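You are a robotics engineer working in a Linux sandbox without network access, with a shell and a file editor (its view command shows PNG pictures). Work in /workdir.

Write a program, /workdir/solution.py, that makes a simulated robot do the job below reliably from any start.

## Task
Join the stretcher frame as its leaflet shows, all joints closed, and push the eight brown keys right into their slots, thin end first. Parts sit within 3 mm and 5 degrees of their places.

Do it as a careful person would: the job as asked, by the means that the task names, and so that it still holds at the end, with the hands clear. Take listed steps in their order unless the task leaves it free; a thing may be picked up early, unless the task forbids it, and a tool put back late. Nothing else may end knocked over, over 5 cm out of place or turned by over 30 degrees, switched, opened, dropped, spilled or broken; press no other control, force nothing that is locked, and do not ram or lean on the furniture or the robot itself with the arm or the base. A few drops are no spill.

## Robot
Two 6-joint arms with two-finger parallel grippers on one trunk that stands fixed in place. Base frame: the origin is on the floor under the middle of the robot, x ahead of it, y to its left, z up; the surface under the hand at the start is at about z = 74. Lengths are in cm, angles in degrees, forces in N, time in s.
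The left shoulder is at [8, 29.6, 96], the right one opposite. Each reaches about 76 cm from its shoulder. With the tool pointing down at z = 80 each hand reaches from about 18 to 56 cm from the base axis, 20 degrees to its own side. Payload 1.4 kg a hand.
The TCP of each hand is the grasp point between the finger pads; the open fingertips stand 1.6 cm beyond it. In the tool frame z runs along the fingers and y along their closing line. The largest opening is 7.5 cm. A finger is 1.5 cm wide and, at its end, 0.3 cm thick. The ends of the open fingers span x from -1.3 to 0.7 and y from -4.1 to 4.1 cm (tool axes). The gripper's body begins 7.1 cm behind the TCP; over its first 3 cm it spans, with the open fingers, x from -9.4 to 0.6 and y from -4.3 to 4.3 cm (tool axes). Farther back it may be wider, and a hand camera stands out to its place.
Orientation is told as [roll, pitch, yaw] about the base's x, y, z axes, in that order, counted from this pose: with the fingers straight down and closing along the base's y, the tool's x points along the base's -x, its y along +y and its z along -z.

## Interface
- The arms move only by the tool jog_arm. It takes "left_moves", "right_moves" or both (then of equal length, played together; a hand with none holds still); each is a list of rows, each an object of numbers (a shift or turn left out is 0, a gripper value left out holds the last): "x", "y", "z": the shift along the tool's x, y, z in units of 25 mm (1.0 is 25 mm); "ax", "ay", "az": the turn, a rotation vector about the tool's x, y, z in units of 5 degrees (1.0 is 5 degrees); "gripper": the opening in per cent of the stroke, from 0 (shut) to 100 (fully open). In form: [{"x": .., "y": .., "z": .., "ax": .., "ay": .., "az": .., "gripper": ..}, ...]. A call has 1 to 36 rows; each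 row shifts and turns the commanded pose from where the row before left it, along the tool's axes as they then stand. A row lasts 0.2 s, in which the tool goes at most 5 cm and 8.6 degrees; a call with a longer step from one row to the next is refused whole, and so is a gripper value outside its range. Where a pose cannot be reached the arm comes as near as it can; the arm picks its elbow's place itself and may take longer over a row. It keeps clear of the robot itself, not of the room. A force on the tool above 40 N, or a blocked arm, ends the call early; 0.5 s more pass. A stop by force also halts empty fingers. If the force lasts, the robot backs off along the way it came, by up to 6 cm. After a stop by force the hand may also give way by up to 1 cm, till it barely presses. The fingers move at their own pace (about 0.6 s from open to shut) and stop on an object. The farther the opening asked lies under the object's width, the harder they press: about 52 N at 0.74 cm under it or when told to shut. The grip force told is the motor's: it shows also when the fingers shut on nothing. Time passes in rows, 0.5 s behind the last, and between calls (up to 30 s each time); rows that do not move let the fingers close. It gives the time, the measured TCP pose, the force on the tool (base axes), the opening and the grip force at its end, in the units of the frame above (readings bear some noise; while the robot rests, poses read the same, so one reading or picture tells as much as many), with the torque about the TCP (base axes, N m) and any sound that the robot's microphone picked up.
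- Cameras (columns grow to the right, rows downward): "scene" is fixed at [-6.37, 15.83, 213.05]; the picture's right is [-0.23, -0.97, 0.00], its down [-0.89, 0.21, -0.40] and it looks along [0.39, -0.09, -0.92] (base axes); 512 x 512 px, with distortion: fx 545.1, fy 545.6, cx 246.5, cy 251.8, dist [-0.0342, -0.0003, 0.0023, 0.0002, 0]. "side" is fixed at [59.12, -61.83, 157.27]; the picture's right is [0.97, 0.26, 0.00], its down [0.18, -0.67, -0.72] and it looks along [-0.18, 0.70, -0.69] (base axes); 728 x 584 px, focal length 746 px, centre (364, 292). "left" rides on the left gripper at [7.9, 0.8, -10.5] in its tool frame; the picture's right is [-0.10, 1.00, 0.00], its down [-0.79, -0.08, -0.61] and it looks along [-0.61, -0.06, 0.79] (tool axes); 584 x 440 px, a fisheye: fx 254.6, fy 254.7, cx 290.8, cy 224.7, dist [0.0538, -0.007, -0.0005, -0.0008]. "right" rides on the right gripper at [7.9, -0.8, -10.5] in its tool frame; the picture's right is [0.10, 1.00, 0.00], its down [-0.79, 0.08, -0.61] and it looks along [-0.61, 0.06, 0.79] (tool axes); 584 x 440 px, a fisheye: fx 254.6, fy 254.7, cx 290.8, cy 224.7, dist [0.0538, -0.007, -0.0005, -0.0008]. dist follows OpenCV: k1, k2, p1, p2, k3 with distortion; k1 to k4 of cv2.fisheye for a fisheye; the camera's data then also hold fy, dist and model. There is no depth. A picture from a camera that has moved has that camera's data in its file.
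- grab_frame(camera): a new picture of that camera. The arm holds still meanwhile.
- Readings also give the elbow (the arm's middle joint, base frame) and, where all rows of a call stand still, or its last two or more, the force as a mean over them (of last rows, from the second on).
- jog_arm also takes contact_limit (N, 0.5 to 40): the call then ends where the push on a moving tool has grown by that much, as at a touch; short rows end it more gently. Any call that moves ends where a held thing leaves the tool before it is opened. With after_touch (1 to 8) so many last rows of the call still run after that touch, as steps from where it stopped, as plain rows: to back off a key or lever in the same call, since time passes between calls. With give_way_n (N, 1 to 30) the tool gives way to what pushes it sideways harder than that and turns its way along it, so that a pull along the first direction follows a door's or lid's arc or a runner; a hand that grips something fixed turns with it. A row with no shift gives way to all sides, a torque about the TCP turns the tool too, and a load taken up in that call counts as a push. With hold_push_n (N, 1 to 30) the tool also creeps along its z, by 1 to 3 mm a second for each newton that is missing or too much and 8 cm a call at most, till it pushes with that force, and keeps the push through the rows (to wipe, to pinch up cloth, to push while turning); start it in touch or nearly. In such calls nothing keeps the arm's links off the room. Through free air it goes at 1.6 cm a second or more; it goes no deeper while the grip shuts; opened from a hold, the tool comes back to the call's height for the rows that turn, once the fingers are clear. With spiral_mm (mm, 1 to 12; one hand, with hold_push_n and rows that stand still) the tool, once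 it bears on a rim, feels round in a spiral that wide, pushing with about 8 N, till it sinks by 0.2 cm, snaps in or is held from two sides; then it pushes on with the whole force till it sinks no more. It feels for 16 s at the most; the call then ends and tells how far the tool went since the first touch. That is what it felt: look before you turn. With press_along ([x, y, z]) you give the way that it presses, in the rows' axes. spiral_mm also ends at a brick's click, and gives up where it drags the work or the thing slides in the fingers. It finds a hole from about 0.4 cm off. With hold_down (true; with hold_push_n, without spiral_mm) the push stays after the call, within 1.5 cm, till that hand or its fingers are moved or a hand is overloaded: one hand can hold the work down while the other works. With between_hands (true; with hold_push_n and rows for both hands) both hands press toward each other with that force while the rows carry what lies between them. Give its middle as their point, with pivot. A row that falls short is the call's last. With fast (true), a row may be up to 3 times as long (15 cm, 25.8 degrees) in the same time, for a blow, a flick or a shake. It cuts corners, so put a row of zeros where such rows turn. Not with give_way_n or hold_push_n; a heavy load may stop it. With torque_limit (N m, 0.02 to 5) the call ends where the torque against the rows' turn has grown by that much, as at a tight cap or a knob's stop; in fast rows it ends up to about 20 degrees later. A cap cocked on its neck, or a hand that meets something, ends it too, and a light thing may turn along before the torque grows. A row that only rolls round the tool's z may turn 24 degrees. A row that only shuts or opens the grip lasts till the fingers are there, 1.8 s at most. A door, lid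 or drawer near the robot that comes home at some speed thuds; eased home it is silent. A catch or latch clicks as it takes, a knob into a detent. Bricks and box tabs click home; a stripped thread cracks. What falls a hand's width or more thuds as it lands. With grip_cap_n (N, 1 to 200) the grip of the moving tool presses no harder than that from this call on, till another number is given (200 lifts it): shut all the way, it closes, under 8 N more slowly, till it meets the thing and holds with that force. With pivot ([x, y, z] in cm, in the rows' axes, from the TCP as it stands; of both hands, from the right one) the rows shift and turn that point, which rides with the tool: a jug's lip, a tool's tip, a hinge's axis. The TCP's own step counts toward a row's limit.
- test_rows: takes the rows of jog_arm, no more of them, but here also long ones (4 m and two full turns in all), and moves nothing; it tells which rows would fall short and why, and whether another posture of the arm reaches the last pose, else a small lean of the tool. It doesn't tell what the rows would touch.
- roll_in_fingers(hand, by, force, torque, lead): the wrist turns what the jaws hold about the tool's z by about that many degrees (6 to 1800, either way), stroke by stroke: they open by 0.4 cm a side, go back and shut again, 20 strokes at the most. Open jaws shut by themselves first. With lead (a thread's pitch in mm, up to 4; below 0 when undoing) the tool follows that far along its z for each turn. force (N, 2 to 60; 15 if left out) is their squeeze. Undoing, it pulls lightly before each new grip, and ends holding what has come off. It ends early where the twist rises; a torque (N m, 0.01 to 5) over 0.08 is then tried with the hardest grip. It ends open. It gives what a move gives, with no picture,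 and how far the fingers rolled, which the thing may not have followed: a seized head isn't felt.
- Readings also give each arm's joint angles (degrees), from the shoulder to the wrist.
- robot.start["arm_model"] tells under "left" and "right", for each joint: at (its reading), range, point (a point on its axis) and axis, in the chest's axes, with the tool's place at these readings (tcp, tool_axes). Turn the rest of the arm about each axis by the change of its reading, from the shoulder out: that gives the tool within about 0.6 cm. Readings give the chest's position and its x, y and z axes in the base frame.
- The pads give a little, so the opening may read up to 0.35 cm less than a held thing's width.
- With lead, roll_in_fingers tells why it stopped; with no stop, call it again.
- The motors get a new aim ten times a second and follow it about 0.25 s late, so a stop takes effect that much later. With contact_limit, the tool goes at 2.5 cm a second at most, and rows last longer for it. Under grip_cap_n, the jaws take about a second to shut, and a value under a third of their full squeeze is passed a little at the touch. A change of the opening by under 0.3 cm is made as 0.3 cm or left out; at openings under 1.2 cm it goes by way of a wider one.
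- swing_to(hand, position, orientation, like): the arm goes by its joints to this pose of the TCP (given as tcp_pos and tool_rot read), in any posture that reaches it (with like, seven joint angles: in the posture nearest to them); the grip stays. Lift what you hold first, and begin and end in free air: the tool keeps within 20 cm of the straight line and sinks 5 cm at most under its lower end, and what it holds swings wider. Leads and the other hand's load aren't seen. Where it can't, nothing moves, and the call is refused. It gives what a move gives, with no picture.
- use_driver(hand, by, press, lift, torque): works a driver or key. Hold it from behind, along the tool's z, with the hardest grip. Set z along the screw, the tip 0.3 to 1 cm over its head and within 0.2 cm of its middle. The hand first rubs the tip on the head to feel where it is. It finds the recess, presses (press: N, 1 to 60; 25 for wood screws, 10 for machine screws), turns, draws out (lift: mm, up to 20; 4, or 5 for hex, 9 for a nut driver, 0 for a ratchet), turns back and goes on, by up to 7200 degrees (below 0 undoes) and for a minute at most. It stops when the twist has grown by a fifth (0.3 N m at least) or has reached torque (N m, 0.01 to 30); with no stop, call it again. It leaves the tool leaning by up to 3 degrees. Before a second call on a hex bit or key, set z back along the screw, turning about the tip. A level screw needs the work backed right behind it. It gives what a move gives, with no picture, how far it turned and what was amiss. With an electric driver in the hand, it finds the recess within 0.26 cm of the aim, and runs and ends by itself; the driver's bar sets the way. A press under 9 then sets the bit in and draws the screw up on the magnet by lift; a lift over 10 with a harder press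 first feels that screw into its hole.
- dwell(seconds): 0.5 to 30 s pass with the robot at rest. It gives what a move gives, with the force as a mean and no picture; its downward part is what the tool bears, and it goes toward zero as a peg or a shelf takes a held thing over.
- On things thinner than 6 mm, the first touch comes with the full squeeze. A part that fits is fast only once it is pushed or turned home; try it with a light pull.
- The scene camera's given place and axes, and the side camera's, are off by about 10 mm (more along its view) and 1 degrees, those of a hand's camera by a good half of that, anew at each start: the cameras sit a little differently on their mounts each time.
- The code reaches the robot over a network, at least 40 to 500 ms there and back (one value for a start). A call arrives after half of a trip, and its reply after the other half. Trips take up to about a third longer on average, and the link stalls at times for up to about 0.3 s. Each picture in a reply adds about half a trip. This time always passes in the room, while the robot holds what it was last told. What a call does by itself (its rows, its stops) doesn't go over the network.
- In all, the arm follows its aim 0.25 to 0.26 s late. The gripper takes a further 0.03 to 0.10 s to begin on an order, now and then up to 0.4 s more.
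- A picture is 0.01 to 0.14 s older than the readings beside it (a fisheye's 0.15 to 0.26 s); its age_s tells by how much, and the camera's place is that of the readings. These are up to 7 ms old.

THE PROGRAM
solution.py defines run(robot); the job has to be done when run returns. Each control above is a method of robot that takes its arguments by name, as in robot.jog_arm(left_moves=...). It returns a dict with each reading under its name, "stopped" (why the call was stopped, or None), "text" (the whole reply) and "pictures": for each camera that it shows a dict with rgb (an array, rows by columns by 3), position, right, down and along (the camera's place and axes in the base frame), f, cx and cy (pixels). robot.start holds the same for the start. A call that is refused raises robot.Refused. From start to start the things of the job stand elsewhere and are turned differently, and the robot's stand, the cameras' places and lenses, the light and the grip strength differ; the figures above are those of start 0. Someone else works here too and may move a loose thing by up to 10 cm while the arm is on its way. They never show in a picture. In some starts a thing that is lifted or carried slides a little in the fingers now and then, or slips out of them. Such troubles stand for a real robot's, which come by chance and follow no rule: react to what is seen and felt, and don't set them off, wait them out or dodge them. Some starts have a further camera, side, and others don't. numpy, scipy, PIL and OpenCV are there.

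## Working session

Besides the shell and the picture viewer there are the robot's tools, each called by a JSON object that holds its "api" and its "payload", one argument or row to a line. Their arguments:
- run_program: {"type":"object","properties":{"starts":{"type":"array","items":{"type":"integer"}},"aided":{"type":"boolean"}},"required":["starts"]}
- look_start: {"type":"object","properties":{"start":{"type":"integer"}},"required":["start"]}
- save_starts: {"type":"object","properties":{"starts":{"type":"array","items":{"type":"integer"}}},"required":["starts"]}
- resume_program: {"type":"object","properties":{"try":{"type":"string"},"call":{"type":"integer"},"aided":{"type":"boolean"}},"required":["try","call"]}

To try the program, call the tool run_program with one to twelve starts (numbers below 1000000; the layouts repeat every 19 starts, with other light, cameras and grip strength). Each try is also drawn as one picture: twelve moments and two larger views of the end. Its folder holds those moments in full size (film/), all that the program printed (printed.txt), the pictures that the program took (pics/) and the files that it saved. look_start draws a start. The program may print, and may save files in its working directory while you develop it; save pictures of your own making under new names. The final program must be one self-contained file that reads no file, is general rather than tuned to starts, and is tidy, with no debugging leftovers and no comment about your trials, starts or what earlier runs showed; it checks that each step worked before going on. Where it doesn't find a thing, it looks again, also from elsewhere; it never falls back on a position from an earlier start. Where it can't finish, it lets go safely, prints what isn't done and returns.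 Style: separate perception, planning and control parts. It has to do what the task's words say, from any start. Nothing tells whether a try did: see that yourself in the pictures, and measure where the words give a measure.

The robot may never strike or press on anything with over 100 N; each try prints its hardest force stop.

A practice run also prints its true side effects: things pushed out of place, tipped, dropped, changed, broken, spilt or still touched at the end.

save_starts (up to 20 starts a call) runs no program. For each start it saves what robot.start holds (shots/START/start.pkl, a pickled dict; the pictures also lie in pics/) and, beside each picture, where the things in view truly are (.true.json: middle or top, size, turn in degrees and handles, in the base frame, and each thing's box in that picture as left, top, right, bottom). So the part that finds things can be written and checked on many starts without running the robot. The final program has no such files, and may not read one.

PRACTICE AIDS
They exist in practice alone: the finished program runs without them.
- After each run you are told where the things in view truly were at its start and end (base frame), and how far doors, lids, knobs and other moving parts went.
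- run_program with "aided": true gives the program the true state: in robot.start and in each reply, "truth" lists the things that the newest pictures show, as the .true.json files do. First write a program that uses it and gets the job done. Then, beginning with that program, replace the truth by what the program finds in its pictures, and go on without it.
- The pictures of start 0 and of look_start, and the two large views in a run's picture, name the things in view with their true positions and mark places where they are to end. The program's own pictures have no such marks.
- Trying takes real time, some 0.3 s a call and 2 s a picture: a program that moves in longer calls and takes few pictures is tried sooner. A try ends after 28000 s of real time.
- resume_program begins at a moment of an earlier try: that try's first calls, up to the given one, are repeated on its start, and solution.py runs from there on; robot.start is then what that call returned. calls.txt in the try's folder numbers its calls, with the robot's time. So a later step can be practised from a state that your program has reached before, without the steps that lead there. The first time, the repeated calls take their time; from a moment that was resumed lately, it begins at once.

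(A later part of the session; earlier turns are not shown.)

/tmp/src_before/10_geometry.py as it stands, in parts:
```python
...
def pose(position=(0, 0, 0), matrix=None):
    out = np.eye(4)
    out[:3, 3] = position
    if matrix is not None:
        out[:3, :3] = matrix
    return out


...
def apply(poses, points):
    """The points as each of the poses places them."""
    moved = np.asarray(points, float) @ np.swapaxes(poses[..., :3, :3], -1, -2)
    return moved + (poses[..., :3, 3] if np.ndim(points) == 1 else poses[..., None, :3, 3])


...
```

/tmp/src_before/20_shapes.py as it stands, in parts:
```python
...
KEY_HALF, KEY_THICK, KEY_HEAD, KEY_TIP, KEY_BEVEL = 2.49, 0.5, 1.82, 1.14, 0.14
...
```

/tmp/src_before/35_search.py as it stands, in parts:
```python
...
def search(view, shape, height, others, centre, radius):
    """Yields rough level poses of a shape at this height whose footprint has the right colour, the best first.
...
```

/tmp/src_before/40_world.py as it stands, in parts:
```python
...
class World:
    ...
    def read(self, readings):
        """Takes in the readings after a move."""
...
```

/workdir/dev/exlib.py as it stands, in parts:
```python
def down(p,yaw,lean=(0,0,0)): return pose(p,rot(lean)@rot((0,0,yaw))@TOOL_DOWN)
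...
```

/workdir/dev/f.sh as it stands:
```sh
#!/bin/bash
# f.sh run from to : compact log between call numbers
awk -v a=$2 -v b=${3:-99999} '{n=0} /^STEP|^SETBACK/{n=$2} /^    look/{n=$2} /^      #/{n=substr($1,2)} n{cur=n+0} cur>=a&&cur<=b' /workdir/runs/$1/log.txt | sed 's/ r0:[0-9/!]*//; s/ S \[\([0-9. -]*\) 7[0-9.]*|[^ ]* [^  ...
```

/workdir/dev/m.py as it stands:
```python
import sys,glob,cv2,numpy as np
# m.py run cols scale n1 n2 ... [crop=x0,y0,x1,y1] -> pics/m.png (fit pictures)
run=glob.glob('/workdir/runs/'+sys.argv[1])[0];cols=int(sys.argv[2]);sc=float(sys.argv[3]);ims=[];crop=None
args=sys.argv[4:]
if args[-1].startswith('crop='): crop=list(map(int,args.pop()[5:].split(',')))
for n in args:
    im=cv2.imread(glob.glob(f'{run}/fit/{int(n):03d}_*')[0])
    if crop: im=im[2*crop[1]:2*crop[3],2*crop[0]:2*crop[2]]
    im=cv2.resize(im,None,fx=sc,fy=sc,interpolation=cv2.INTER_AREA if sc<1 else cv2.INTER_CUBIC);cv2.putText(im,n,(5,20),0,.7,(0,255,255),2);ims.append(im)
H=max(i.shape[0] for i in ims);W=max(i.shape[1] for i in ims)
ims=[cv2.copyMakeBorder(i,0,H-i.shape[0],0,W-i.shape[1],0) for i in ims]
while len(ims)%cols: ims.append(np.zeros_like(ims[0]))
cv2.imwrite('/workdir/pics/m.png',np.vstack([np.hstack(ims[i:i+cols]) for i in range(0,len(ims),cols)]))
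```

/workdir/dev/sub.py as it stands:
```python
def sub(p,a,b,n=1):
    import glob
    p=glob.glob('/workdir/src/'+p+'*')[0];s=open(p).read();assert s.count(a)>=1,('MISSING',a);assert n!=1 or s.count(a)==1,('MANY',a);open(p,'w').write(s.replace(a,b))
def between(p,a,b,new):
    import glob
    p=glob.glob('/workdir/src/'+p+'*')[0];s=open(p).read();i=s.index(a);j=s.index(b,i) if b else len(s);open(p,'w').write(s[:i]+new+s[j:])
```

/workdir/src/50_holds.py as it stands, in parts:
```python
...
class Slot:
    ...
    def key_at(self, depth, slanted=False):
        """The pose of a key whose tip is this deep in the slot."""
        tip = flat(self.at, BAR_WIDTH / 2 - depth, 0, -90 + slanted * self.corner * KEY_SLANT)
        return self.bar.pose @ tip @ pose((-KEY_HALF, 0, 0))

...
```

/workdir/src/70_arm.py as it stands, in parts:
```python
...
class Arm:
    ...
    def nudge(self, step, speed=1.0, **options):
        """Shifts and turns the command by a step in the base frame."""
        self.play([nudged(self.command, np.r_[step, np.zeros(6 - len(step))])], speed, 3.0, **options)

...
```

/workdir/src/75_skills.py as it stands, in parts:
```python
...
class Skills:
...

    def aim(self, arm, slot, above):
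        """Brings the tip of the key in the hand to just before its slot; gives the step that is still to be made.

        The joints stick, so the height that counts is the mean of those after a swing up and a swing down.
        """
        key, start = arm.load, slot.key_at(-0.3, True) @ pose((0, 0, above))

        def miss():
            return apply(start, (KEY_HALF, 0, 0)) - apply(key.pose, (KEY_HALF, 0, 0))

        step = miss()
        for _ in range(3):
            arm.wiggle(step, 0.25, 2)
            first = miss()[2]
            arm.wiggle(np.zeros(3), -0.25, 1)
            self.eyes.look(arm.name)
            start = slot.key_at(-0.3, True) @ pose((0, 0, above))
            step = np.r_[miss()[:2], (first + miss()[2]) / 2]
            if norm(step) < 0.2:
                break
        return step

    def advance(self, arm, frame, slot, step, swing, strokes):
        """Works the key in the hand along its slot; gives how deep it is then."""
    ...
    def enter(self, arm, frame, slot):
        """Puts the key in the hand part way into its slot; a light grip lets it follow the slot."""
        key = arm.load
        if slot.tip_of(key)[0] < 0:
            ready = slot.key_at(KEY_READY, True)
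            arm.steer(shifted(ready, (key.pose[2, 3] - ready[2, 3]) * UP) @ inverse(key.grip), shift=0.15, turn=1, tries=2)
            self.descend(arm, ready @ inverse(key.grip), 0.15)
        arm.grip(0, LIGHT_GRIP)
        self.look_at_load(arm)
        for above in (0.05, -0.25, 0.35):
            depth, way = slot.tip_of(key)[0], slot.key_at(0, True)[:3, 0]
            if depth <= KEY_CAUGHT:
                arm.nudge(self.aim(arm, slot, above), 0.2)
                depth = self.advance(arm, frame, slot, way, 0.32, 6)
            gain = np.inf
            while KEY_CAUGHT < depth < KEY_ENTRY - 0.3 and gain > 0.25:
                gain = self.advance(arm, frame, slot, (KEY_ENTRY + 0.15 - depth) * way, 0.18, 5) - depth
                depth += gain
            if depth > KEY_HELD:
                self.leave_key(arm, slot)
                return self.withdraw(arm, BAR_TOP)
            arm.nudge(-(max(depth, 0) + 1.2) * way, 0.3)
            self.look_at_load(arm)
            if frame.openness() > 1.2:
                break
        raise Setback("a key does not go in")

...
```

```bash
cd /workdir && cat dev/k.sh; dev/k.sh 031 2>/dev/null | cut -c1-330
```

```text
#!/bin/bash
# k.sh run : key entries in brief
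for d in /workdir/runs/$1*; do echo "== $(basename $d)"; awk '/^  enter/{printf "\n%s %s:",$2,$3;on=1} /^STEP/{on=0} on&&/^  aim/{printf " AIM"} on&&/^  advance/{printf " ADV"} on&&/ tip /{s=$0;sub(/.* tip /,"",s);gsub(/  +/," ",s);sub(/\[ /,"[",s);sub(/ open /,"o",s);gsub(/0\./,".",s);printf " %s",s} END{print ""}' $d/log.txt; done
== 031_start1

left slot(S2,13.2): [-1.16 .08 .07]o.12 AIM [-.26 .01 .01]o.13 ADV [.45 -.01 .15]o.24 ADV [1.64 .02 .08]o.24
left slot(S2,-13.2): [-1.24 .04 -.06]o.19 AIM [-.22 -.12 -.29]o.21 [-.31 .01 -.12]o.23 [-.41 .05 -.08]o.24 ADV [.01 -.02 .55]o.88 [-1.19 .2 .12]o.88 AIM [-.13 -. . ]o.89 [-.36 .02 -.34]o.90 ADV [.65 -.07 .1 ]o.96 ADV [1.53 -.03 -.07]o.99
left slot(L1,13.2): [-1.41 -.09 .1 ]o.17 AIM [-.22 -.07 -.12]o.18 ADV [.71 -.11 .1 ]o.31 ADV [1.86 -.11 . ]o.32
left slot(L1,-13.2): [-1.3 .03 -.07]o.18 AIM [-.33 .24 -.16]o.18 [-.45 .04 .12]o.19 ADV [.97 .13 -.12]o.17 ADV [1.6 .16 -.04]o.17
left slot(s4,3.2): [-1.23 .02 -.02]o.23 AIM [-.41 -.01 .07]o.24 ADV [.72 .19 .07]o.26 ADV [1.72 .24 -.01]o.31
left slot(s4,-3.2): [-1.24 .03 . ]o.57 AIM [-.57 -.17 -.17]o.58 [-.24 .31 .05]o.58 [-.25 -.19 -.01]o.59 ADV [.61 -.02 .21]o.59 ADV [1.77 -.22 .1 ]o.62
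left slot(s5,3.2): [-1.11 -.04 .07]o.74 AIM [-.49 -.11 -.14]o.75 [-.32 .02 -.11]o.76 ADV [-.01 .12 .04]o.64 [-.44 .09 -.13]o.69 AIM [-.35 -.17 -.13]o.72 [-.38 -.02 -.33]o.73 ADV [-.01 .05 -.34]o.66 [-.39 .07 -.45]o.69 AIM [-.36 -.11 .31]o.72 ADV [-.01 -.05 .49]o.72 [-.42 -.01 .38]o.75
left slot(s5,3.2): [-1.48 -.01 -.27]o.77 AIM [-.31 -.07 -. ]o.77 ADV [-.26 .21 -.11]o.59 [-.59 .12 -.19]o.65 AIM [-.22 -.31 .4 ]o.68 [-.33 . -.26]o.70 ADV [-.05 .06 -.22]o.63 [-.24 -.03 -.45]o.69 AIM [-.43 .18 .21]o.71 [-.35 -.07 .4 ]o.72 ADV [-.09 .16 .32]o.67 [-.3 .15 .17]o.75
left slot(s5,3.2): [-1.15 .04 .02]o.70 AIM [-.31 -.05 -.08]o.70 ADV [.57 .14 . ]o.74 ADV [1.76 .2 .05]o.75
left slot(s5,-3.2): [-1.01 -.04 .06]o.76 AIM [-.53 .15 -.23]o.77 [-.22 -.19 .09]o.77 [-.32 .11 -.2 ]o.76 ADV [.65 -.25 .44]o.76 ADV [1.27 -.31 .23]o.72 ADV [1.59 -.2 -.06]o.73
== 031_start13

left slot(S1,13.2): [-1.28 .14 .01]o.12 AIM [-.21 -.13 -.02]o.13 ADV [.6 -.02 . ]o.17 ADV [1.76 -.01 .12]o.20
right slot(S1,-13.2): [-1.31 .12 -.3 ]o.16 AIM [-.14 .32 .16]o.15 [-.66 -.19 -.41]o.15 [-.07 .09 .47]o.16 ADV [.58 .19 -.02]o.23 ADV [1.47 .16 -.04]o.25
right slot(L2,13.2): [-1.22 .11 .09]o.16 AIM [-.32 .25 -.21]o.16 [-.42 .02 .21]o.16 ADV [.79 .03 .13]o.22 ADV [1.74 .02 .05]o.19
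left slot(L2,-13.2): [-1.21 .02 .13]o.09 AIM [-.4 -.2 -.27]o.09 [-.2 -.04 .07]o.10 ADV [.77 -.08 .11]o.19 ADV [1.74 -.02 .07]o.22
right slot(s5,3.2): [-1.26 .06 .04]o.24 AIM [-.44 -.28 -.46]o.24 [-.46 .28 .36]o.25 [-.22 -.2 -.27]o.25 ADV [-.08 .16 .34]o.29 [-.51 .21 .5 ]o.28 AIM [-.37 -.25 -.61]o.28 [-.46 -.04 -.12]o.28 [-.35 .1 -.25]o.28 ADV [-.08 .09 -.43]o.29 [-.29 .14 -.13]o.28 AIM [-.19 -.28 -.2 ]o.28 [-.43 .23 .56]o.28 [-.36 .03 .36]o.28 ADV [.48 -.1
right slot(s5,-3.2): [-1.22 -.01 .08]o.66 AIM [-.17 -.13 -.46]o.67 [-.33 .13 .23]o.67 ADV [.56 -.25 -.02]o.72 ADV [1.78 -.26 -.02]o.69
left slot(s4,3.2): [-1.12 .01 -.02]o.13 AIM [-.46 -. -.19]o.14 [-.26 .13 -.02]o.15 ADV [.66 .11 .16]o.17 ADV [1.73 .17 .17]o.19
== 031_start14

left slot(S2,13.2): [-1.4 .02 -.14]o.09 AIM [-.26 .13 -.11]o.08 ADV [.66 .07 .22]o.17 ADV [1.52 .08 .15]o.24
left slot(S2,13.2): [1.14 .02 .01]o.25 ADV [1.66 .04 .13]o.30
left slot(S2,-13.2): [-1.27 .14 -.27]o.16 AIM [-.1 -.11 .23]o.15 [-.42 .12 -.24]o.15 [-.04 -.03 .25]o.15 ADV [.58 -.02 .2 ]o.17 ADV [1.66 -.06 .16]o.18
left slot(L1,13.2): [-1.16 -.06 .12]o.18 AIM [-.34 -.23 -.26]o.18 [-.4 .06 .13]o.18 ADV [.73 -.11 .06]o.22 ADV [1.64 -.14 -.03]o.20
left slot(L1,-13.2): [-1.14 .04 -.1 ]o.22 AIM [-.31 .11 -.05]o.23 ADV [.86 .05 .12]o.24 ADV [1.67 .08 .09]o.25
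left slot(s5,3.2): [-1.36 -.15 -.01]o.24 AIM [-.5 .24 -.03]o.24 [-.35 -.04 -.17]o.25 [-.34 -.03 .01]o.25 ADV [.59 .22 .23]o.26 ADV [1.37 .29 .19]o.29
left slot(s5,-3.2): [-1.19 .05 -.04]o.50 AIM [-.34 .12 -.06]o.50 ADV [.57 -.06 .04]o.52 ADV [1.78 -.22 -.06]o.55
left slot(s3,3.2): [-1.19 .07 .11]o.68 AIM [-.39 .06 -.19]o.69 [-.34 .02 .04]o.70 ADV [.61 .07 .16]o.69 ADV [1.65 .22 .13]o.69
left slot(s3,-3.2): [-1.07 -.17 -.06]o.76 AIM [-.33 -. -.04]o.76 ADV [.7 -.17 .08]o.79 ADV [1.64 -.3 .09]o.79
== 031_start15

left slot(S1,13.2): [-1.27 -.01 .05]o.10 AIM [-.43 .25 -.12]o.11 [-.3 .05 -.05]o.11 ADV [.75 . .22]o.13 ADV [1.49 -.02 .21]o.25
left slot(S1,-13.2): [-1.22 .07 .11]o.22 AIM [-.2 -.06 -.16]o.23 ADV [.69 . .12]o.25 ADV [1.65 . .05]o.26
left slot(L2,13.2): [-1.18 .07 -.01]o.25 AIM [-.18 -.09 -.24]o.25 [-.42 .02 .15]o.24 ADV [.94 -.07 .08]o.25 ADV [1.69 -.04 -.04]o.24
left slot(L2,-13.2): [-1.09 -.04 -.03]o.19 AIM [-.24 .26 -.3 ]o.19 [-.31 .03 .11]o.20 ADV [.76 . .12]o.16 ADV [1.76 -. .04]o.23
left slot(s5,3.2): [-1.31 -.06 .05]o.22 AIM [-.43 .08 -.22]o.23 [-.3 -.04 -.18]o.23 [-.27 .01 .04]o.23 ADV [-.08 .09 .21]o.16 [-.49 -.08 -.05]o.16 AIM [-.41 .21 -.03]o.16 [-.42 -.11 -.43]o.18 [-.27 .13 -.21]o.18 ADV [-.08 .04 -.3 ]o.18 [-.39 -.2 -.27]o.18 AIM [-.32 .15 .33]o.20 ADV [-.1 .09 .53]o.19 [-.45 -.17 .16]o.19
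left slot(s5,3.2): [-1.19 -.02 .09]o.21 AIM [-.4 .01 -.11]o.21 ADV [.76 .15 .06]o.21 ADV [1.71 .23 .03]o.20
left slot(s5,-3.2): [-1.32 .11 -.03]o.50 AIM [-.4 .04 -.13]o.50 ADV [.65 -.08 .03]o.49 ADV [1.63 -.21 .02]o.53
left slot(s3,3.2): [-1.24 -.08 -.06]o.52 AIM [-.33 .12 -.01]o.52 ADV [.72 .01 .12]o.58 ADV [1.67 .19 .11]o.56
left slot(s3,-3.2): [-1.07 .12 -.17]o.77 AIM [-.38 -.24 .16]o.77 [-.32 .11 -.23]o.77 [-.27 .05 -.01]o.77 ADV [-.13 -.09 .36]o.80 [-.53 .18 -.13]o.77 AIM [-.29 -.26 .02]o.77 [-.48 .13 -.58]o.77 [-.29 -.18 -.1 ]o.77 ADV [.62 -.1 -.07]o.75 ADV [1.75 -.23 -.03]o.75
== 031_start16

left slot(L2,-13.2): [-1.27 .08 -.23]o.07 AIM [-.27 -.28 -.37]o.09 [-.4 .07 .18]o.10 ADV [.77 -.08 .12]o.16 ADV [1.75 -.03 .06]o.17
== 031_start3

== 031_start4

left slot(S2,13.2): [-1.13 -. .13]o.07 AIM [-.38 .11 -.21]o.09 [-.24 .1 .1 ]o.09 ADV [.6 . .17]o.20 ADV [1.67 .09 .07]o.18
left slot(S2,-13.2): [-1.2 .16 .06]o.30 AIM [-.23 -.28 -.07]o.30 [-.48 .08 -.15]o.30 [-.16 -.05 .17]o.30 ADV [.66 -.03 .23]o.30 ADV [1.54 -.01 .05]o.32
left slot(L1,13.2): [-1.27 .02 -.06]o.48 AIM [-.3 -.07 -.3 ]o.48 [-.44 .12 .04]o.48 ADV [.8 -.15 .01]o.46 ADV [1.51 -.09 -.05]o.47
left slot(L1,-13.2): [-1.26 -.08 -.08]o.50 AIM [-.32 .06 -.25]o.51 [-.47 .01 -. ]o.50 ADV [.86 .12 .02]o.51 ADV [1.52 .11 -.02]o.66
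left slot(s4,3.2): [-1.22 .04 .06]o.51 AIM [-.34 .01 -.14]o.52 ADV [.65 .27 .07]o.52 ADV [1.63 .28 .02]o.63
left slot(s4,-3.2): [-1.18 .04 .03]o.81 AIM [-.38 -.17 -.2 ]o.81 [-.16 .09 -.03]o.81 ADV [.5 -.07 .09]o.81 ADV [1.82 -.18 .08]o.84
left slot(s5,3.2): [-1.15 .02 .14]o.64 AIM [-.33 -.06 -.08]o.65 ADV [.6 .04 .1 ]o.62 ADV [1.62 .25 .07]o.65
left slot(s5,-3.2): [-1.14 .12 -.08]o.86 AIM [-.39 -.27 .13]o.86 [-.28 .14 -.16]o.86 [-.2 -.15 .17]o.86 ADV [.63 -.03 .08]o.83 ADV [1.58 -.23 .14]o.82
== 031_start5

left slot(S1,13.2): [-1.14 .03 .05]o.14 AIM [-.34 .01 -.05]o.16 ADV [.61 .01 .17]o.18 ADV [1.41 -. .09]o.24
left slot(S1,-13.2): [-1.14 .23 -.16]o.30 AIM [-.21 -.28 -. ]o.31 [-.46 .13 -.27]o.31 [-.18 -.01 .24]o.31 ADV [.32 -.07 .27]o.37 ADV [1.42 -.05 .24]o.50
left slot(L2,13.2):
left slot(L2,13.2): [-1.27 -.06 .15]o.47 AIM [-.43 -.09 -.32]o.47 [-.23 -.11 -.07]o.47 ADV [.38 .04 .2 ]o.49 ADV [1.46 -.03 .08]o.52
left slot(L2,13.2): [-1.05 -.04 .04]o.24 AIM [-.37 -.08 -.15]o.25 ADV [.64 -.08 -.02]o.25 ADV [1.73 -.14 -.15]o.28
left slot(L2,-13.2): [-1.19 .04 .11]o.29 AIM [-.27 .05 -.18]o.29 [-.3 .06 .02]o.29 ADV [.72 .02 .04]o.34 ADV [1.75 .02 .04]o.37
left slot(s4,3.2): [-1.19 .08 .05]o.45 AIM [-.32 -.03 -.18]o.46 ADV [.6 .18 .07]o.50 ADV [1.59 .26 .07]o.54
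left slot(s4,-3.2): [-1.34 -.05 -.09]o.49 AIM [-.42 .25 -.05]o.50 [-.31 .03 -.12]o.50 ADV [.58 -.06 .16]o.52 ADV [1.28 -.19 .12]o.55 ADV [1.5 -.2 .1]o.58
left slot(s5,3.2): [-1.13 -.01 .05]o.63 AIM [-.49 .08 -.19]o.66 [-.25 .02 -. ]o.67 ADV [.65 .24 .01]o.70 ADV [1.52 .25 .04]o.73
left slot(s5,-3.2): [-1.15 .09 -.1 ]o.74 AIM [-.4 .02 -.05]o.73 ADV [.47 . .03]o.74 ADV [1.73 -.21 .07]o.77
== 031_start6

left slot(S2,13.2): [-1.34 -.02 -.33]o.14 AIM [-.2 .22 .16]o.14 [-.46 .03 -.13]o.14 [-.23 .07 .08]o.14 ADV [.66 -.03 .15]o.14 ADV [1.69 -.07 .18]o.16
left slot(S2,-13.2): [-1.26 .12 -.24]o.36 AIM [-.25 -.13 -.07]o.36 ADV [.66 -.09 .2 ]o.34 ADV [1.53 -.01 .13]o.34
left slot(L1,13.2): [-1.11 . -.16]o.31 AIM [-.21 -.17 -.28]o.31 [-.58 .06 .14]o.30 [-.14 -.04 .01]o.30 ADV [.75 -.11 .03]o.29 ADV [1.6 -.09 .01]o.28
left slot(L1,-13.2): [-1.21 -.13 -.09]o.29 AIM [-.25 .09 -.24]o.30 [-.44 .03 .05]o.30 ADV [.83 .13 .09]o.24 ADV [1.7 .16 .01]o.26
left slot(s3,3.2): [-1.29 .02 -.11]o.25 AIM [-.4 .07 -.06]o.26 ADV [.67 .13 -.03]o.29 ADV [1.56 .25 -.12]o.29
left slot(s3,-3.2): [-1.35 -.04 .1 ]o.67 AIM [-.36 .17 -.07]o.68 ADV [.65 -.11 .06]o.70 ADV [1.66 -.25 .09]o.72
left slot(s5,3.2): [-1.25 .08 -.04]o.21 AIM [-.24 -.09 .01]o.22 ADV [.55 .13 .05]o.25 ADV [1.71 .26 .04]o.22
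left slot(s5,-3.2): [-1.06 -.02 -.08]o.56 AIM [-.37 .1 .01]o.57 ADV [.76 -.1 .06]o.56 ADV [1.67 -.25 .02]o.57
== 031_start7

left slot(S2,13.2): [-1.24 -.07 .01]o.13 AIM [-.23 .18 -.02]o.13 ADV [.48 .08 .08]o.20 ADV [1.74 .04 .07]o.23
left slot(S2,-13.2): [-1.42 .15 -.29]o.25 AIM [-.1 -.15 .25]o.26 [-.38 .01 -.17]o.26 ADV [.78 -.11 .12]o.24 ADV [1.64 -.03 .08]o.26
left slot(L1,13.2): [-1.17 -.13 .11]o.41 AIM [-.19 -.15 -.21]o.42 [-.54 -.03 .17]o.42 [-.21 -.12 .03]o.42 ADV [.71 -.05 .04]o.55 ADV [1.69 -.01 .04]o.58
left slot(L1,-13.2): [-1.14 -.08 -.08]o.43 AIM [-.13 .12 -.22]o.42 [-.41 -.1 .16]o.42 ADV [.76 .1 .05]o.43 ADV [1.69 .01 . ]o.44
left slot(s4,3.2): [-1.27 .11 .19]o.47 AIM [-.25 -.06 -.18]o.47 ADV [.66 .23 .17]o.48 ADV [1.76 .21 .17]o.49
left slot(s4,-3.2): [-1.28 -.05 -.16]o.63 AIM [-.23 .03 .02]o.64 ADV [.53 -.26 .02]o.67 ADV [1.78 -.25 .04]o.67
left slot(s3,3.2): [-1.3 .17 -.04]o.31 AIM [-.52 -.17 .18]o.32 [-.33 .05 -.09]o.32 ADV [.71 .09 .1 ]o.35 ADV [1.69 .17 .1 ]o.39
left slot(s3,-3.2): [-1.16 -. -.03]o.48 AIM [-.44 -.01 -.04]o.48 ADV [.68 -.17 .2 ]o.47 ADV [1.67 -.25 .04]o.48
== 031_start8

left slot(S2,13.2): [-1.01 .12 -. ]o.21 AIM [-.35 -.14 -.09]o.22 ADV [.51 -.07 .14]o.24 ADV [1.43 -.08 .17]o.39
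right slot(S2,-13.2): [-1.1 -.08 -.16]o.26 AIM [-.17 .03 .14]o.26 [-.53 -.12 -.21]o.26 [-.16 -.02 .2 ]o.25 ADV [.58 .14 .16]o.22 ADV [1.76 .14 .1 ]o.30
right slot(L1,13.2): [-1.26 -.07 .09]o.34 AIM [-.24 .26 -.44]o.34 [-.48 -.08 .19]o.32 [-.14 .04 -.06]o.32 ADV [.63 .04 .22]o.28 ADV [1.29 .06 .1 ]o.40 ADV [1.31 .08 .08]o1.02
left slot(L1,-13.2): [-1.42 .03 -. ]o.36 AIM [-.13 -.28 -.26]o.36 [-.36 -.05 .15]o.36 ADV [.75 -. .08]o.39 ADV [1.73 . .12]o.40
right slot(s4,3.2): [-1.39 -.01 -.09]o.41 AIM [-.4 -.04 -.14]o.41 ADV [.69 -.02 .07]o.40 ADV [1.67 .09 .01]o.48
right slot(s4,-3.2):
right slot(s4,-3.2): [-1.25 .14 -.18]o.46 AIM [-.47 -.01 -.18]o.46 [-.26 -.18 . ]o.46 ADV [.64 -.24 .04]o.49 ADV [1.74 -.22 .08]o.51
left slot(s5,3.2): [-1.19 -.02 -.05]o.16 AIM [-.33 .09 -.24]o.17 [-.26 -.06 .09]o.19 ADV [.68 .24 .03]o.22 ADV [1.66 .24 -. ]o.20
left slot(s5,-3.2): [-1.14 -.17 .18]o.56 AIM [-.22 .2 -.44]o.57 [-.3 -.23 .3 ]o.57 [-.19 .16 -.23]o.57 ADV [.45 -.02 .08]o.59 ADV [1.65 -.23 .03]o.57
== 031_start9

left slot(S1,13.2): [-1.26 .06 .09]o.16 AIM [-.43 .13 -.12]o.17 [-.22 .04 .11]o.18 ADV [.76 -.03 .07]o.17 ADV [1.79 -.01 .06]o.19
left slot(S1,-13.2): [-1.12 -.04 -.07]o.10 AIM [-.32 -. -.22]o.11 ADV [.66 -.04 .27]o.16 ADV [1.39 -.05 .23]o.38
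left slot(L2,13.2): [-1.25 -.03 -.02]o.56 AIM [-.3 -.2 -.07]o.57 [-.46 .01 .11]o.59 ADV [.71 -.14 -.05]o.58 ADV [1.82 -.1 -.09]o.61
left slot(L2,-13.2): [-1.33 -.02 .02]o.45 AIM [-.1 -.01 -.17]o.45 [-.38 -.07 .2 ]o.45 ADV [.65 .07 -.1 ]o.47 ADV [1.69 .1 -.03]o.46
left slot(s3,3.2): [-1.26 -.11 -.04]o.53 AIM [-.31 .11 -.12]o.55 ADV [.68 .2 .12]o.54 ADV [1.65 .23 .14]o.58
left slot(s3,-3.2): [-1.19 .11 .1 ]o.59 AIM [-.23 . -.05]o.59 ADV [.59 -.17 .15]o.60 ADV [1.65 -.15 .11]o.61
left slot(s5,3.2): [-1.2 -.04 .1 ]o.67 AIM [-.49 .08 -.12]o.69 [-.32 -.09 -.04]o.70 ADV [-.02 .17 -.19]o.63 [-.51 .08 -.08]o.67 AIM [-.48 -.08 -.27]o.69 [-.37 -.08 -.28]o.69 ADV [-.02 .22 -.46]o.62 [-.28 .17 -.33]o.66 AIM [-.45 -.07 .24]o.68 ADV [.01 .16 .29]o.62 [-.38 .01 .45]o.67
left slot(s5,3.2): [-1.14 .02 .03]o.69 AIM [-.49 -.03 .02]o.69 [-.29 -.05 -.02]o.69 ADV [.55 .25 .09]o.74 ADV [1.7 .36 .07]o.72
left slot(s5,-3.2): [-1.1 -.04 -.08]o.78 AIM [-.33 -.07 -.08]o.79 ADV [.62 -.12 .1 ]o.75 ADV [1.67 -.17 -. ]o.80
```

```bash
cd /workdir && for x in "1 1060 1290" "15 780 900" "9 1420 1540"; do set -- $x; echo "== $1"; W=150 dev/f.sh 031_start$1 $2 $3 | grep "STEP\|SETB\|^enter" | cut -c1-130; done; ls runs/031_start15/fit | awk -F_ '$1>800 && $1<895 {printf "%s ",$1}'
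```

```text
== 1
STEP 1072 t=1626.5 s4[-0.04  0.28 -0.16] s5[ 0.13  0.08 -0.29] b3[ 0.07  0.29 -0.26] L1[ 0.04  0.49 -0.81] keys 2.39 2.52 2.40 2.4
enter left slot(s5,3.2)
SETBACK 1126 a key does not go in ['<genexpr>','key_up','g','bring','<lambda>','g','enter']
STEP 1138 t=1738.6 s4[ 0.07  0.47 -0.52] s5[ 0.16  0.11 -1.44] b3[ 0.04  0.3  -1.41] L1[ 0.35  0.51 -0.9 ] keys 2.63 2.52 2.40 2.4
STEP 1165 t=1769.2 s4[ 0.08  0.4  -0.38] s5[ 0.16  0.12 -1.19] b3[ 0.06  0.29 -1.19] L1[ 0.34  0.46 -0.77] keys 2.35 2.52 2.40 2.5
enter left slot(s5,3.2)
SETBACK 1219 a key does not go in ['<genexpr>','key_up','g','bring','<lambda>','g','enter']
STEP 1231 t=1872.1 s4[ 0.16  0.25 -1.75] s5[ 0.32  0.17 -1.94] b3[ 0.21  0.32 -1.92] L1[ 0.67  0.5  -0.65] keys 2.59 2.51 2.40 2.3
enter left slot(s5,3.2)
STEP 1265 t=1922.1 s4[ 0.13  0.28 -1.76] s5[ 0.21  0.15 -1.86] b3[ 0.18  0.34 -1.93] L1[ 0.64  0.61 -0.5 ] keys 2.57 2.51 2.40 2.3
STEP 1278 t=1945.6 s4[ 0.18  0.21 -1.54] s5[ 0.23  0.16 -1.71] b3[ 0.16  0.32 -1.68] L1[ 0.48  0.64 -0.18] keys 2.54 2.51 2.40 2.3
== 15
STEP 794 t=1310.1 s3[ 0.08  0.02 -0.07] s5[-0.01  0.12  0.03] b4[ 0.04  0.04 -0.24] L2[-0.    0.13 -0.  ] keys 2.38 2.38 2.42 2.40
enter left slot(s5,3.2)
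SETBACK 847 a key does not go in ['<genexpr>','key_up','g','bring','<lambda>','g','enter']
STEP 858 t=1430.8 s3[ 0.22  0.01 -0.15] s5[ 0.07  0.11 -0.65] b4[ 0.21  0.07 -0.2 ] L2[ 0.18  0.17 -0.13] keys 2.38 2.52 2.41 2.40
enter left slot(s5,3.2)
STEP 887 t=1485.3 s3[ 0.23  0.02 -0.36] s5[ 0.08  0.26 -0.83] b4[ 0.22  0.18 -0.84] L2[ 0.23  0.28 -0.2 ] keys 2.38 2.50 2.41 2.40
== 9
STEP 1427 t=2260.7 s3[ 0.09  0.45 -0.57] s5[ 0.24  0.04 -0.8 ] b4[ 0.17  0.31 -0.72] L2[ 0.21  0.44 -0.75] keys 2.41 2.41 2.43 2.4
enter left slot(s5,3.2)
SETBACK 1475 a key does not go in ['<genexpr>','key_up','g','bring','<lambda>','g','enter']
STEP 1487 t=2380.8 s3[ 0.16  0.38 -1.69] s5[ 0.25  0.12 -1.94] b4[ 0.19  0.3  -2.01] L2[ 0.51  0.42 -0.63] keys 2.56 2.55 2.43 2.3
STEP 1511 t=2415.6 s3[ 0.2   0.39 -1.95] s5[ 0.29  0.12 -2.  ] b4[ 0.23  0.29 -1.93] L2[ 0.53  0.46 -0.68] keys 2.36 2.55 2.43 2.3
enter left slot(s5,3.2)
804 806 811 814 817 820 823 825 828 831 834 837 839 842 845 847 850 856 858 860 862 863 868 870 875 878 881 883 887 889 892 
```

```bash
cd /workdir && python3 dev/m.py 031_start15 3 0.9 823 825 837 845 878 881 crop=170,150,410,330
```

```text
(no output)
```

View /workdir/pics/m.png

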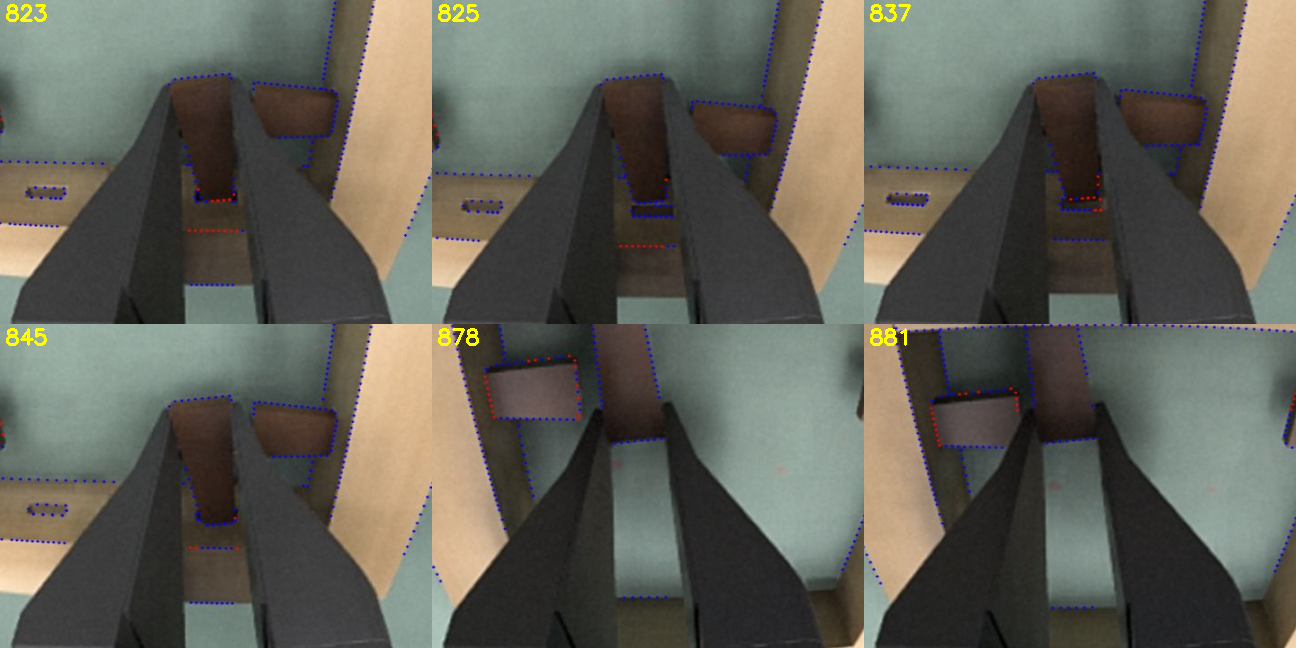

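```bash
cd /workdir && cat > dev/ks.py <<'E'
import sys,re,glob,collections
import numpy as np
rows=[]
for pre in sys.argv[1:]:
  for d in sorted(glob.glob(f'/workdir/runs/{pre}*')):
    L=open(d+'/log.txt').read().split('\n');hold='';st=None
    for i,l in enumerate(L):
        if l.startswith('  take k'): hold=re.search(r'(left|right) hold\(at\S+ (flip\d) (p\S+)',l).groups()
        if l.startswith('  enter'): slot=re.search(r'slot\((\w)\d+,(\S+)\)',l).groups();att=0
        if l.startswith('  aim'): st='aim';att+=1
        if l.startswith('  advance') and st=='aim': st='adv'
        m=re.search(r' tip \[(.*?)\]',l)
        if m:
            t=np.array(m.group(1).split(),float)
            if st=='aim': pre_t=t
            if st=='adv':
                g=re.search(r'grip \[(.*?)\|(.*?)\]',l).group(2);k=re.search(r'held \w+ \[.*?\|(.*?)\]',l).group(1).split()
                rows.append((d.split('/')[-1],hold,slot,att,t[0]>.22,pre_t,t,k));st=None
c=collections.defaultdict(lambda:[0,0])
for r in rows:
    if r[3]==1: c[r[1][1],'short' if r[2][0]=='s' else 'long',r[2][1] if r[2][0]=='s' else ''][int(r[4])]+=1
for k in sorted(c): print(k,'fail/ok',c[k])
for r in rows:
    if not r[4] or r[3]>1: print(r[0],*r[1],*r[2],r[3],'OK' if r[4] else '--',r[5],r[6],'roll/pitch',*r[7][:2])
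E
python3 dev/ks.py 029 031
```

```text
('flip0', 'long', '') fail/ok [1, 33]
('flip0', 'short', '-3.2') fail/ok [3, 16]
('flip0', 'short', '3.2') fail/ok [5, 20]
('flip1', 'long', '') fail/ok [0, 34]
('flip1', 'short', '-3.2') fail/ok [0, 11]
('flip1', 'short', '3.2') fail/ok [2, 10]
029_start0 left flip0 p0 s -3.2 1 -- [-0.35  0.15 -0.1 ] [ 0.06 -0.09  0.19] roll/pitch -0.3 -12.0
029_start0 left flip0 p0 s -3.2 2 -- [-0.28  0.03 -0.33] [ 0.07 -0.13 -0.32] roll/pitch -0.0 -6.7
029_start0 left flip0 p0 s -3.2 3 -- [-0.42  0.08  0.4 ] [-0.13 -0.06  0.56] roll/pitch -0.1 -2.0
029_start15 left flip0 p0 s 3.2 1 -- [-0.31 -0.11 -0.02] [-0.07  0.14  0.24] roll/pitch 0.2 2.5
029_start15 left flip0 p0 s 3.2 2 OK [-0.31 -0.09 -0.29] [ 0.72  0.26 -0.07] roll/pitch 0.6 0.6
029_start16 right flip0 p0 s 3.2 1 -- [-0.28 -0.06  0.01] [-0.09  0.18  0.13] roll/pitch 0.2 0.6
029_start16 right flip0 p0 s 3.2 2 -- [-0.25  0.01 -0.14] [-0.11  0.05 -0.2 ] roll/pitch 0.4 1.8
029_start16 right flip0 p0 s 3.2 3 -- [-0.39 -0.08  0.41] [-0.1   0.21  0.49] roll/pitch 0.4 -0.6
029_start2 left flip0 p0 s -3.2 1 -- [-0.25  0.18 -0.14] [-0.12 -0.28  0.28] roll/pitch -0.3 1.3
029_start2 left flip0 p0 s -3.2 2 OK [-0.14  0.09 -0.24] [ 0.58 -0.1  -0.12] roll/pitch -0.3 -3.7
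031_start1 left flip0 p0 S -13.2 1 -- [-0.41  0.05 -0.08] [ 0.01 -0.02  0.55] roll/pitch 0.4 -1.1
031_start1 left flip0 p0 S -13.2 2 OK [-0.36  0.02 -0.34] [ 0.65 -0.07  0.1 ] roll/pitch 0.3 -0.7
031_start1 left flip1 p0 s 3.2 1 -- [-0.32  0.02 -0.11] [-0.01  0.12  0.04] roll/pitch 0.3 0.5
031_start1 left flip1 p0 s 3.2 2 -- [-0.38 -0.02 -0.33] [-0.01  0.05 -0.34] roll/pitch 0.0 1.0
031_start1 left flip1 p0 s 3.2 3 -- [-0.36 -0.11  0.31] [-0.01 -0.05  0.49] roll/pitch -0.2 1.4
031_start1 left flip0 p0 s 3.2 1 -- [-0.31 -0.07 -0.  ] [-0.26  0.21 -0.11] roll/pitch -0.2 8.1
031_start1 left flip0 p0 s 3.2 2 -- [-0.33  0.   -0.26] [-0.05  0.06 -0.22] roll/pitch -1.1 1.4
031_start1 left flip0 p0 s 3.2 3 -- [-0.35 -0.07  0.4 ] [-0.09  0.16  0.32] roll/pitch -0.6 2.6
031_start13 right flip0 p0 s 3.2 1 -- [-0.22 -0.2  -0.27] [-0.08  0.16  0.34] roll/pitch 0.3 -0.2
031_start13 right flip0 p0 s 3.2 2 -- [-0.35  0.1  -0.25] [-0.08  0.09 -0.43] roll/pitch -0.2 0.2
031_start13 right flip0 p0 s 3.2 3 OK [-0.36  0.03  0.36] [ 0.48 -0.13  0.27] roll/pitch -0.6 0.9
031_start15 left flip0 p0 s 3.2 1 -- [-0.27  0.01  0.04] [-0.08  0.09  0.21] roll/pitch 0.3 2.7
031_start15 left flip0 p0 s 3.2 2 -- [-0.27  0.13 -0.21] [-0.08  0.04 -0.3 ] roll/pitch 0.5 3.9
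031_start15 left flip0 p0 s 3.2 3 -- [-0.32  0.15  0.33] [-0.1   0.09  0.53] roll/pitch 0.5 1.9
031_start15 left flip0 p0 s -3.2 1 -- [-0.27  0.05 -0.01] [-0.13 -0.09  0.36] roll/pitch -0.1 1.4
031_start15 left flip0 p0 s -3.2 2 OK [-0.29 -0.18 -0.1 ] [ 0.62 -0.1  -0.07] roll/pitch -0.7 0.5
031_start9 left flip1 p0 s 3.2 1 -- [-0.32 -0.09 -0.04] [-0.02  0.17 -0.19] roll/pitch 0.4 0.5
031_start9 left flip1 p0 s 3.2 2 -- [-0.37 -0.08 -0.28] [-0.02  0.22 -0.46] roll/pitch 0.5 1.4
031_start9 left flip1 p0 s 3.2 3 -- [-0.45 -0.07  0.24] [0.01 0.16 0.29] roll/pitch 0.5 1.6
```

```bash
cd /workdir && cat > /tmp/e2.py <<'E'
exec(open('/workdir/dev/sub.py').read())
between('75','    def aim(self, arm, slot, above):','        def miss():','''    def aim(self, arm, slot, offset):
        """Brings the tip of the key in the hand to just before its slot; gives the step that is still to be made.

        The joints stick, so the height that counts is the mean of those after a swing up and a swing down.
        """
        key = arm.load

''')
sub('75','''            return apply(start, (KEY_HALF, 0, 0)) - apply(key.pose, (KEY_HALF, 0, 0))
''','''            return apply(slot.key_at(-0.3), (KEY_HALF, *offset)) - apply(key.pose, (KEY_HALF, 0, 0))
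''')
sub('75','''            start = slot.key_at(-0.3, True) @ pose((0, 0, above))
''','')
sub('75','''        for above in (0.05, -0.25, 0.35):
''','''        for aside, above in ((0, 0.05), (-0.1, -0.2), (0.1, 0.3), (-0.2, 0.05)):
''')
sub('75','''                arm.nudge(self.aim(arm, slot, above), 0.2)
                depth = self.advance(arm, frame, slot, way, 0.32, 6)
''','''                arm.nudge(self.aim(arm, slot, (aside * (slot.corner or 1) - 0.04 * slot.corner, above)), 0.2)
                depth = self.advance(arm, frame, slot, slot.key_at(0)[:3, 0], 0.32, 6)
''')
E
python3 /tmp/e2.py; sed -n '/    def aim/,/    def advance/p' src/75_skills.py; W=150 dev/f.sh 031_start13 1420 1520 | grep -v "#\|STEP" | cut -c1-120 | head -60
```

```text
    def aim(self, arm, slot, offset):
        """Brings the tip of the key in the hand to just before its slot; gives the step that is still to be made.

        The joints stick, so the height that counts is the mean of those after a swing up and a swing down.
        """
        key = arm.load

        def miss():
            return apply(slot.key_at(-0.3), (KEY_HALF, *offset)) - apply(key.pose, (KEY_HALF, 0, 0))

        step = miss()
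        for _ in range(3):
            arm.wiggle(step, 0.25, 2)
            first = miss()[2]
            arm.wiggle(np.zeros(3), -0.25, 1)
            self.eyes.look(arm.name)
            step = np.r_[miss()[:2], (first + miss()[2]) / 2]
            if norm(step) < 0.2:
                break
        return step

    def advance(self, arm, frame, slot, step, swing, strokes):
look 1435 right 1.0s S1:77/79 b3:17/17 s5:81/82 LOST k9
view [ 58.59 -34.26  74.  ]
look 1437 right 0.8s S1:67/76 s5:36/36 LOST k9
survey
look 1439 scene 2.7s S1:135/143 L2:146/160 b3:53/53 s4:56/58 s5:46/54 LOST k9
view [ 58.59 -34.26  74.  ]
look 1441 right 0.8s S1:53/58 s5:80/86 LOST k9
view [58. 35. 74.]
look 1444 left 0.8s S1:159/166 L2:33/35 b3:90/90 s4:110/111 s5:11/12 LOST k9
view [ 58. -25.  74.]
look 1447 right 0.8s S1:39/57 L2:15/24 s5:41/71 LOST k9
survey
look 1449 scene 2.6s S1:135/143 L2:150/164 b3:56/56 s4:56/58 s5:50/58 LOST k9
view [ 58.59 -34.26  74.  ]
look 1451 right 0.8s S1:38/38 s5:50/58! LOST k9
view [58. -5. 74.]
look 1453 right 1.3s S1:154/167 L2:189/209 b3:108/114 s4:29/37 s5:87/98 k7:5/9 LOST k9
view [38. 35. 74.]
look 1456 left 0.8s S1:5/8 L2:53/77 s4:39/41 LOST k9
survey
look 1458 scene 2.7s S1:134/142 L2:153/164 b3:56/56 s4:55/58 s5:50/58 LOST k9
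view [58. 15. 74.]
look 1460 left 1.3s S1:180/205 L2:152/167 b3:72/76 s4:98/118 s5:28/36 LOST k9
view [38. 50. 74.]
look 1462 left 0.9s L2:90/98 b3:13/15 s5:44/47 LOST k9
view [38. -5. 74.]
look 1464 left 0.9s L2:101/103 s5:106/110 LOST k9
survey
look 1466 scene 3.0s S1:134/142 L2:159/164 b3:56/56 s4:55/58 s5:50/58 LOST k9
view [ 58. -25.  74.]
look 1468 right 1.0s S1:79/82 L2:34/34 b3:30/33 s5:73/81 LOST k9
view [38. 15. 74.]
look 1471 left 1.0s S1:103/115 L2:264/266 b3:69/69 s4:64/82 s5:56/62 LOST k9
close_up
view [53.33 20.22 76.7 ]
look 1473 left 0.9s S1:127/138 L2:107/120 s4:116/141 LOST k9
view [ 52.81 -11.28  76.7 ]
look 1476 right 1.0s S1:135/137 L2:112/127 s5:128/131 LOST k9
close_up
press L2[44.44 4.65 75.69|-0.1 -0.0 -90.9] left hold(at-4.4 flip0 p12 sk0) c0.6
take L2[44.44 4.65 75.69|-0.1 -0.0 -90.9] left hold(at-4.4 flip0 p12 sk0)
look 1479 left 1.1s S1:143/150 L2:142/148 b3:88/94 LOST k9
look 1483 left 0.9s S1:134/140 L2:144/146 b3:89/95 LOST k9
square_up left
look 1496 left 0.9s S1:104/104 L2:91/97 b3:85/87 LOST k9
held L2 [44.73 4.51 75.70|-0.0 0.0 -91.2] grip [-4.59 0.03 1.36|-177.7 -10.9 -180.0] T[44.2,4.1,75.8] 88.0 misfit [-0.19
look 1504 left 0.8s S1:101/101 L2:93/99 b3:86/88 LOST k9
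held L2 [44.83 4.77 75.70|-0.0 0.0 -91.1] grip [-4.57 0.03 1.42|-177.8 -13.1 -179.9] T[44.3,4.2,75.8] 88.0 misfit [-0.05
look 1508 left 0.9s S1:102/102 L2:94/99 b3:83/85 LOST k9
held L2 [44.92 4.96 75.70|-0.0 0.0 -91.3] grip [-4.58 0.02 1.45|-178.3 -13.6 -179.9] T[44.4,4.4,75.7] 88.0 misfit [0.06 
look 1512 left 1.0s S1:135/136 L2:140/148 b3:85/86 LOST k9
close_up
view [53.84 20.42 76.69]
look 1514 left 0.9s S1:115/134 L2:108/116 s4:118/140 LOST k9
view [ 53.15 -11.22  76.69]
look 1517 right 1.0s S1:155/175 L2:180/190 b3:54/55 s5:178/178 LOST k9
close_up
END 1518 s4[ 0.04  0.06 -0.04] s5[ 0.    0.07 -0.15] b3[ 0.02 -0.   -0.21] L2[ 0.02  0.16 -0.03] keys 2.39 2.44 2.42 2.4
```

```bash
cd /workdir && ls && wc -l src/* && cat build.sh && cat dev/opt.py && df -h /workdir | tail -1 && ls runs
```

```text
build.sh
dev
lay.py
pics
recs
runs
shots
solution.py
src
src_old
start0
   142 src/10_geometry.py
    61 src/15_kinematics.py
   144 src/20_shapes.py
   290 src/30_edges.py
   141 src/35_search.py
   374 src/40_world.py
   201 src/45_eyes.py
   190 src/50_holds.py
   154 src/55_space.py
   271 src/60_plan.py
   114 src/65_frame.py
   130 src/70_arm.py
   512 src/75_skills.py
   270 src/80_job.py
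  2994 total
#!/bin/bash
# build.sh [dev files...] : src + dev files -> solution.py
cd /workdir; cat src/*.py "$@" > solution.py; python3 -m py_compile solution.py && rm -rf __pycache__
STOP_AT=1600
/dev/vda        252G   15G   67G  18% /
029_start0
029_start1
029_start14
029_start15
029_start16
029_start2
029_start3
029_start5
030_start3
031_start1
031_start13
031_start14
031_start15
031_start16
031_start3
031_start4
031_start5
031_start6
031_start7
031_start8
031_start9
```

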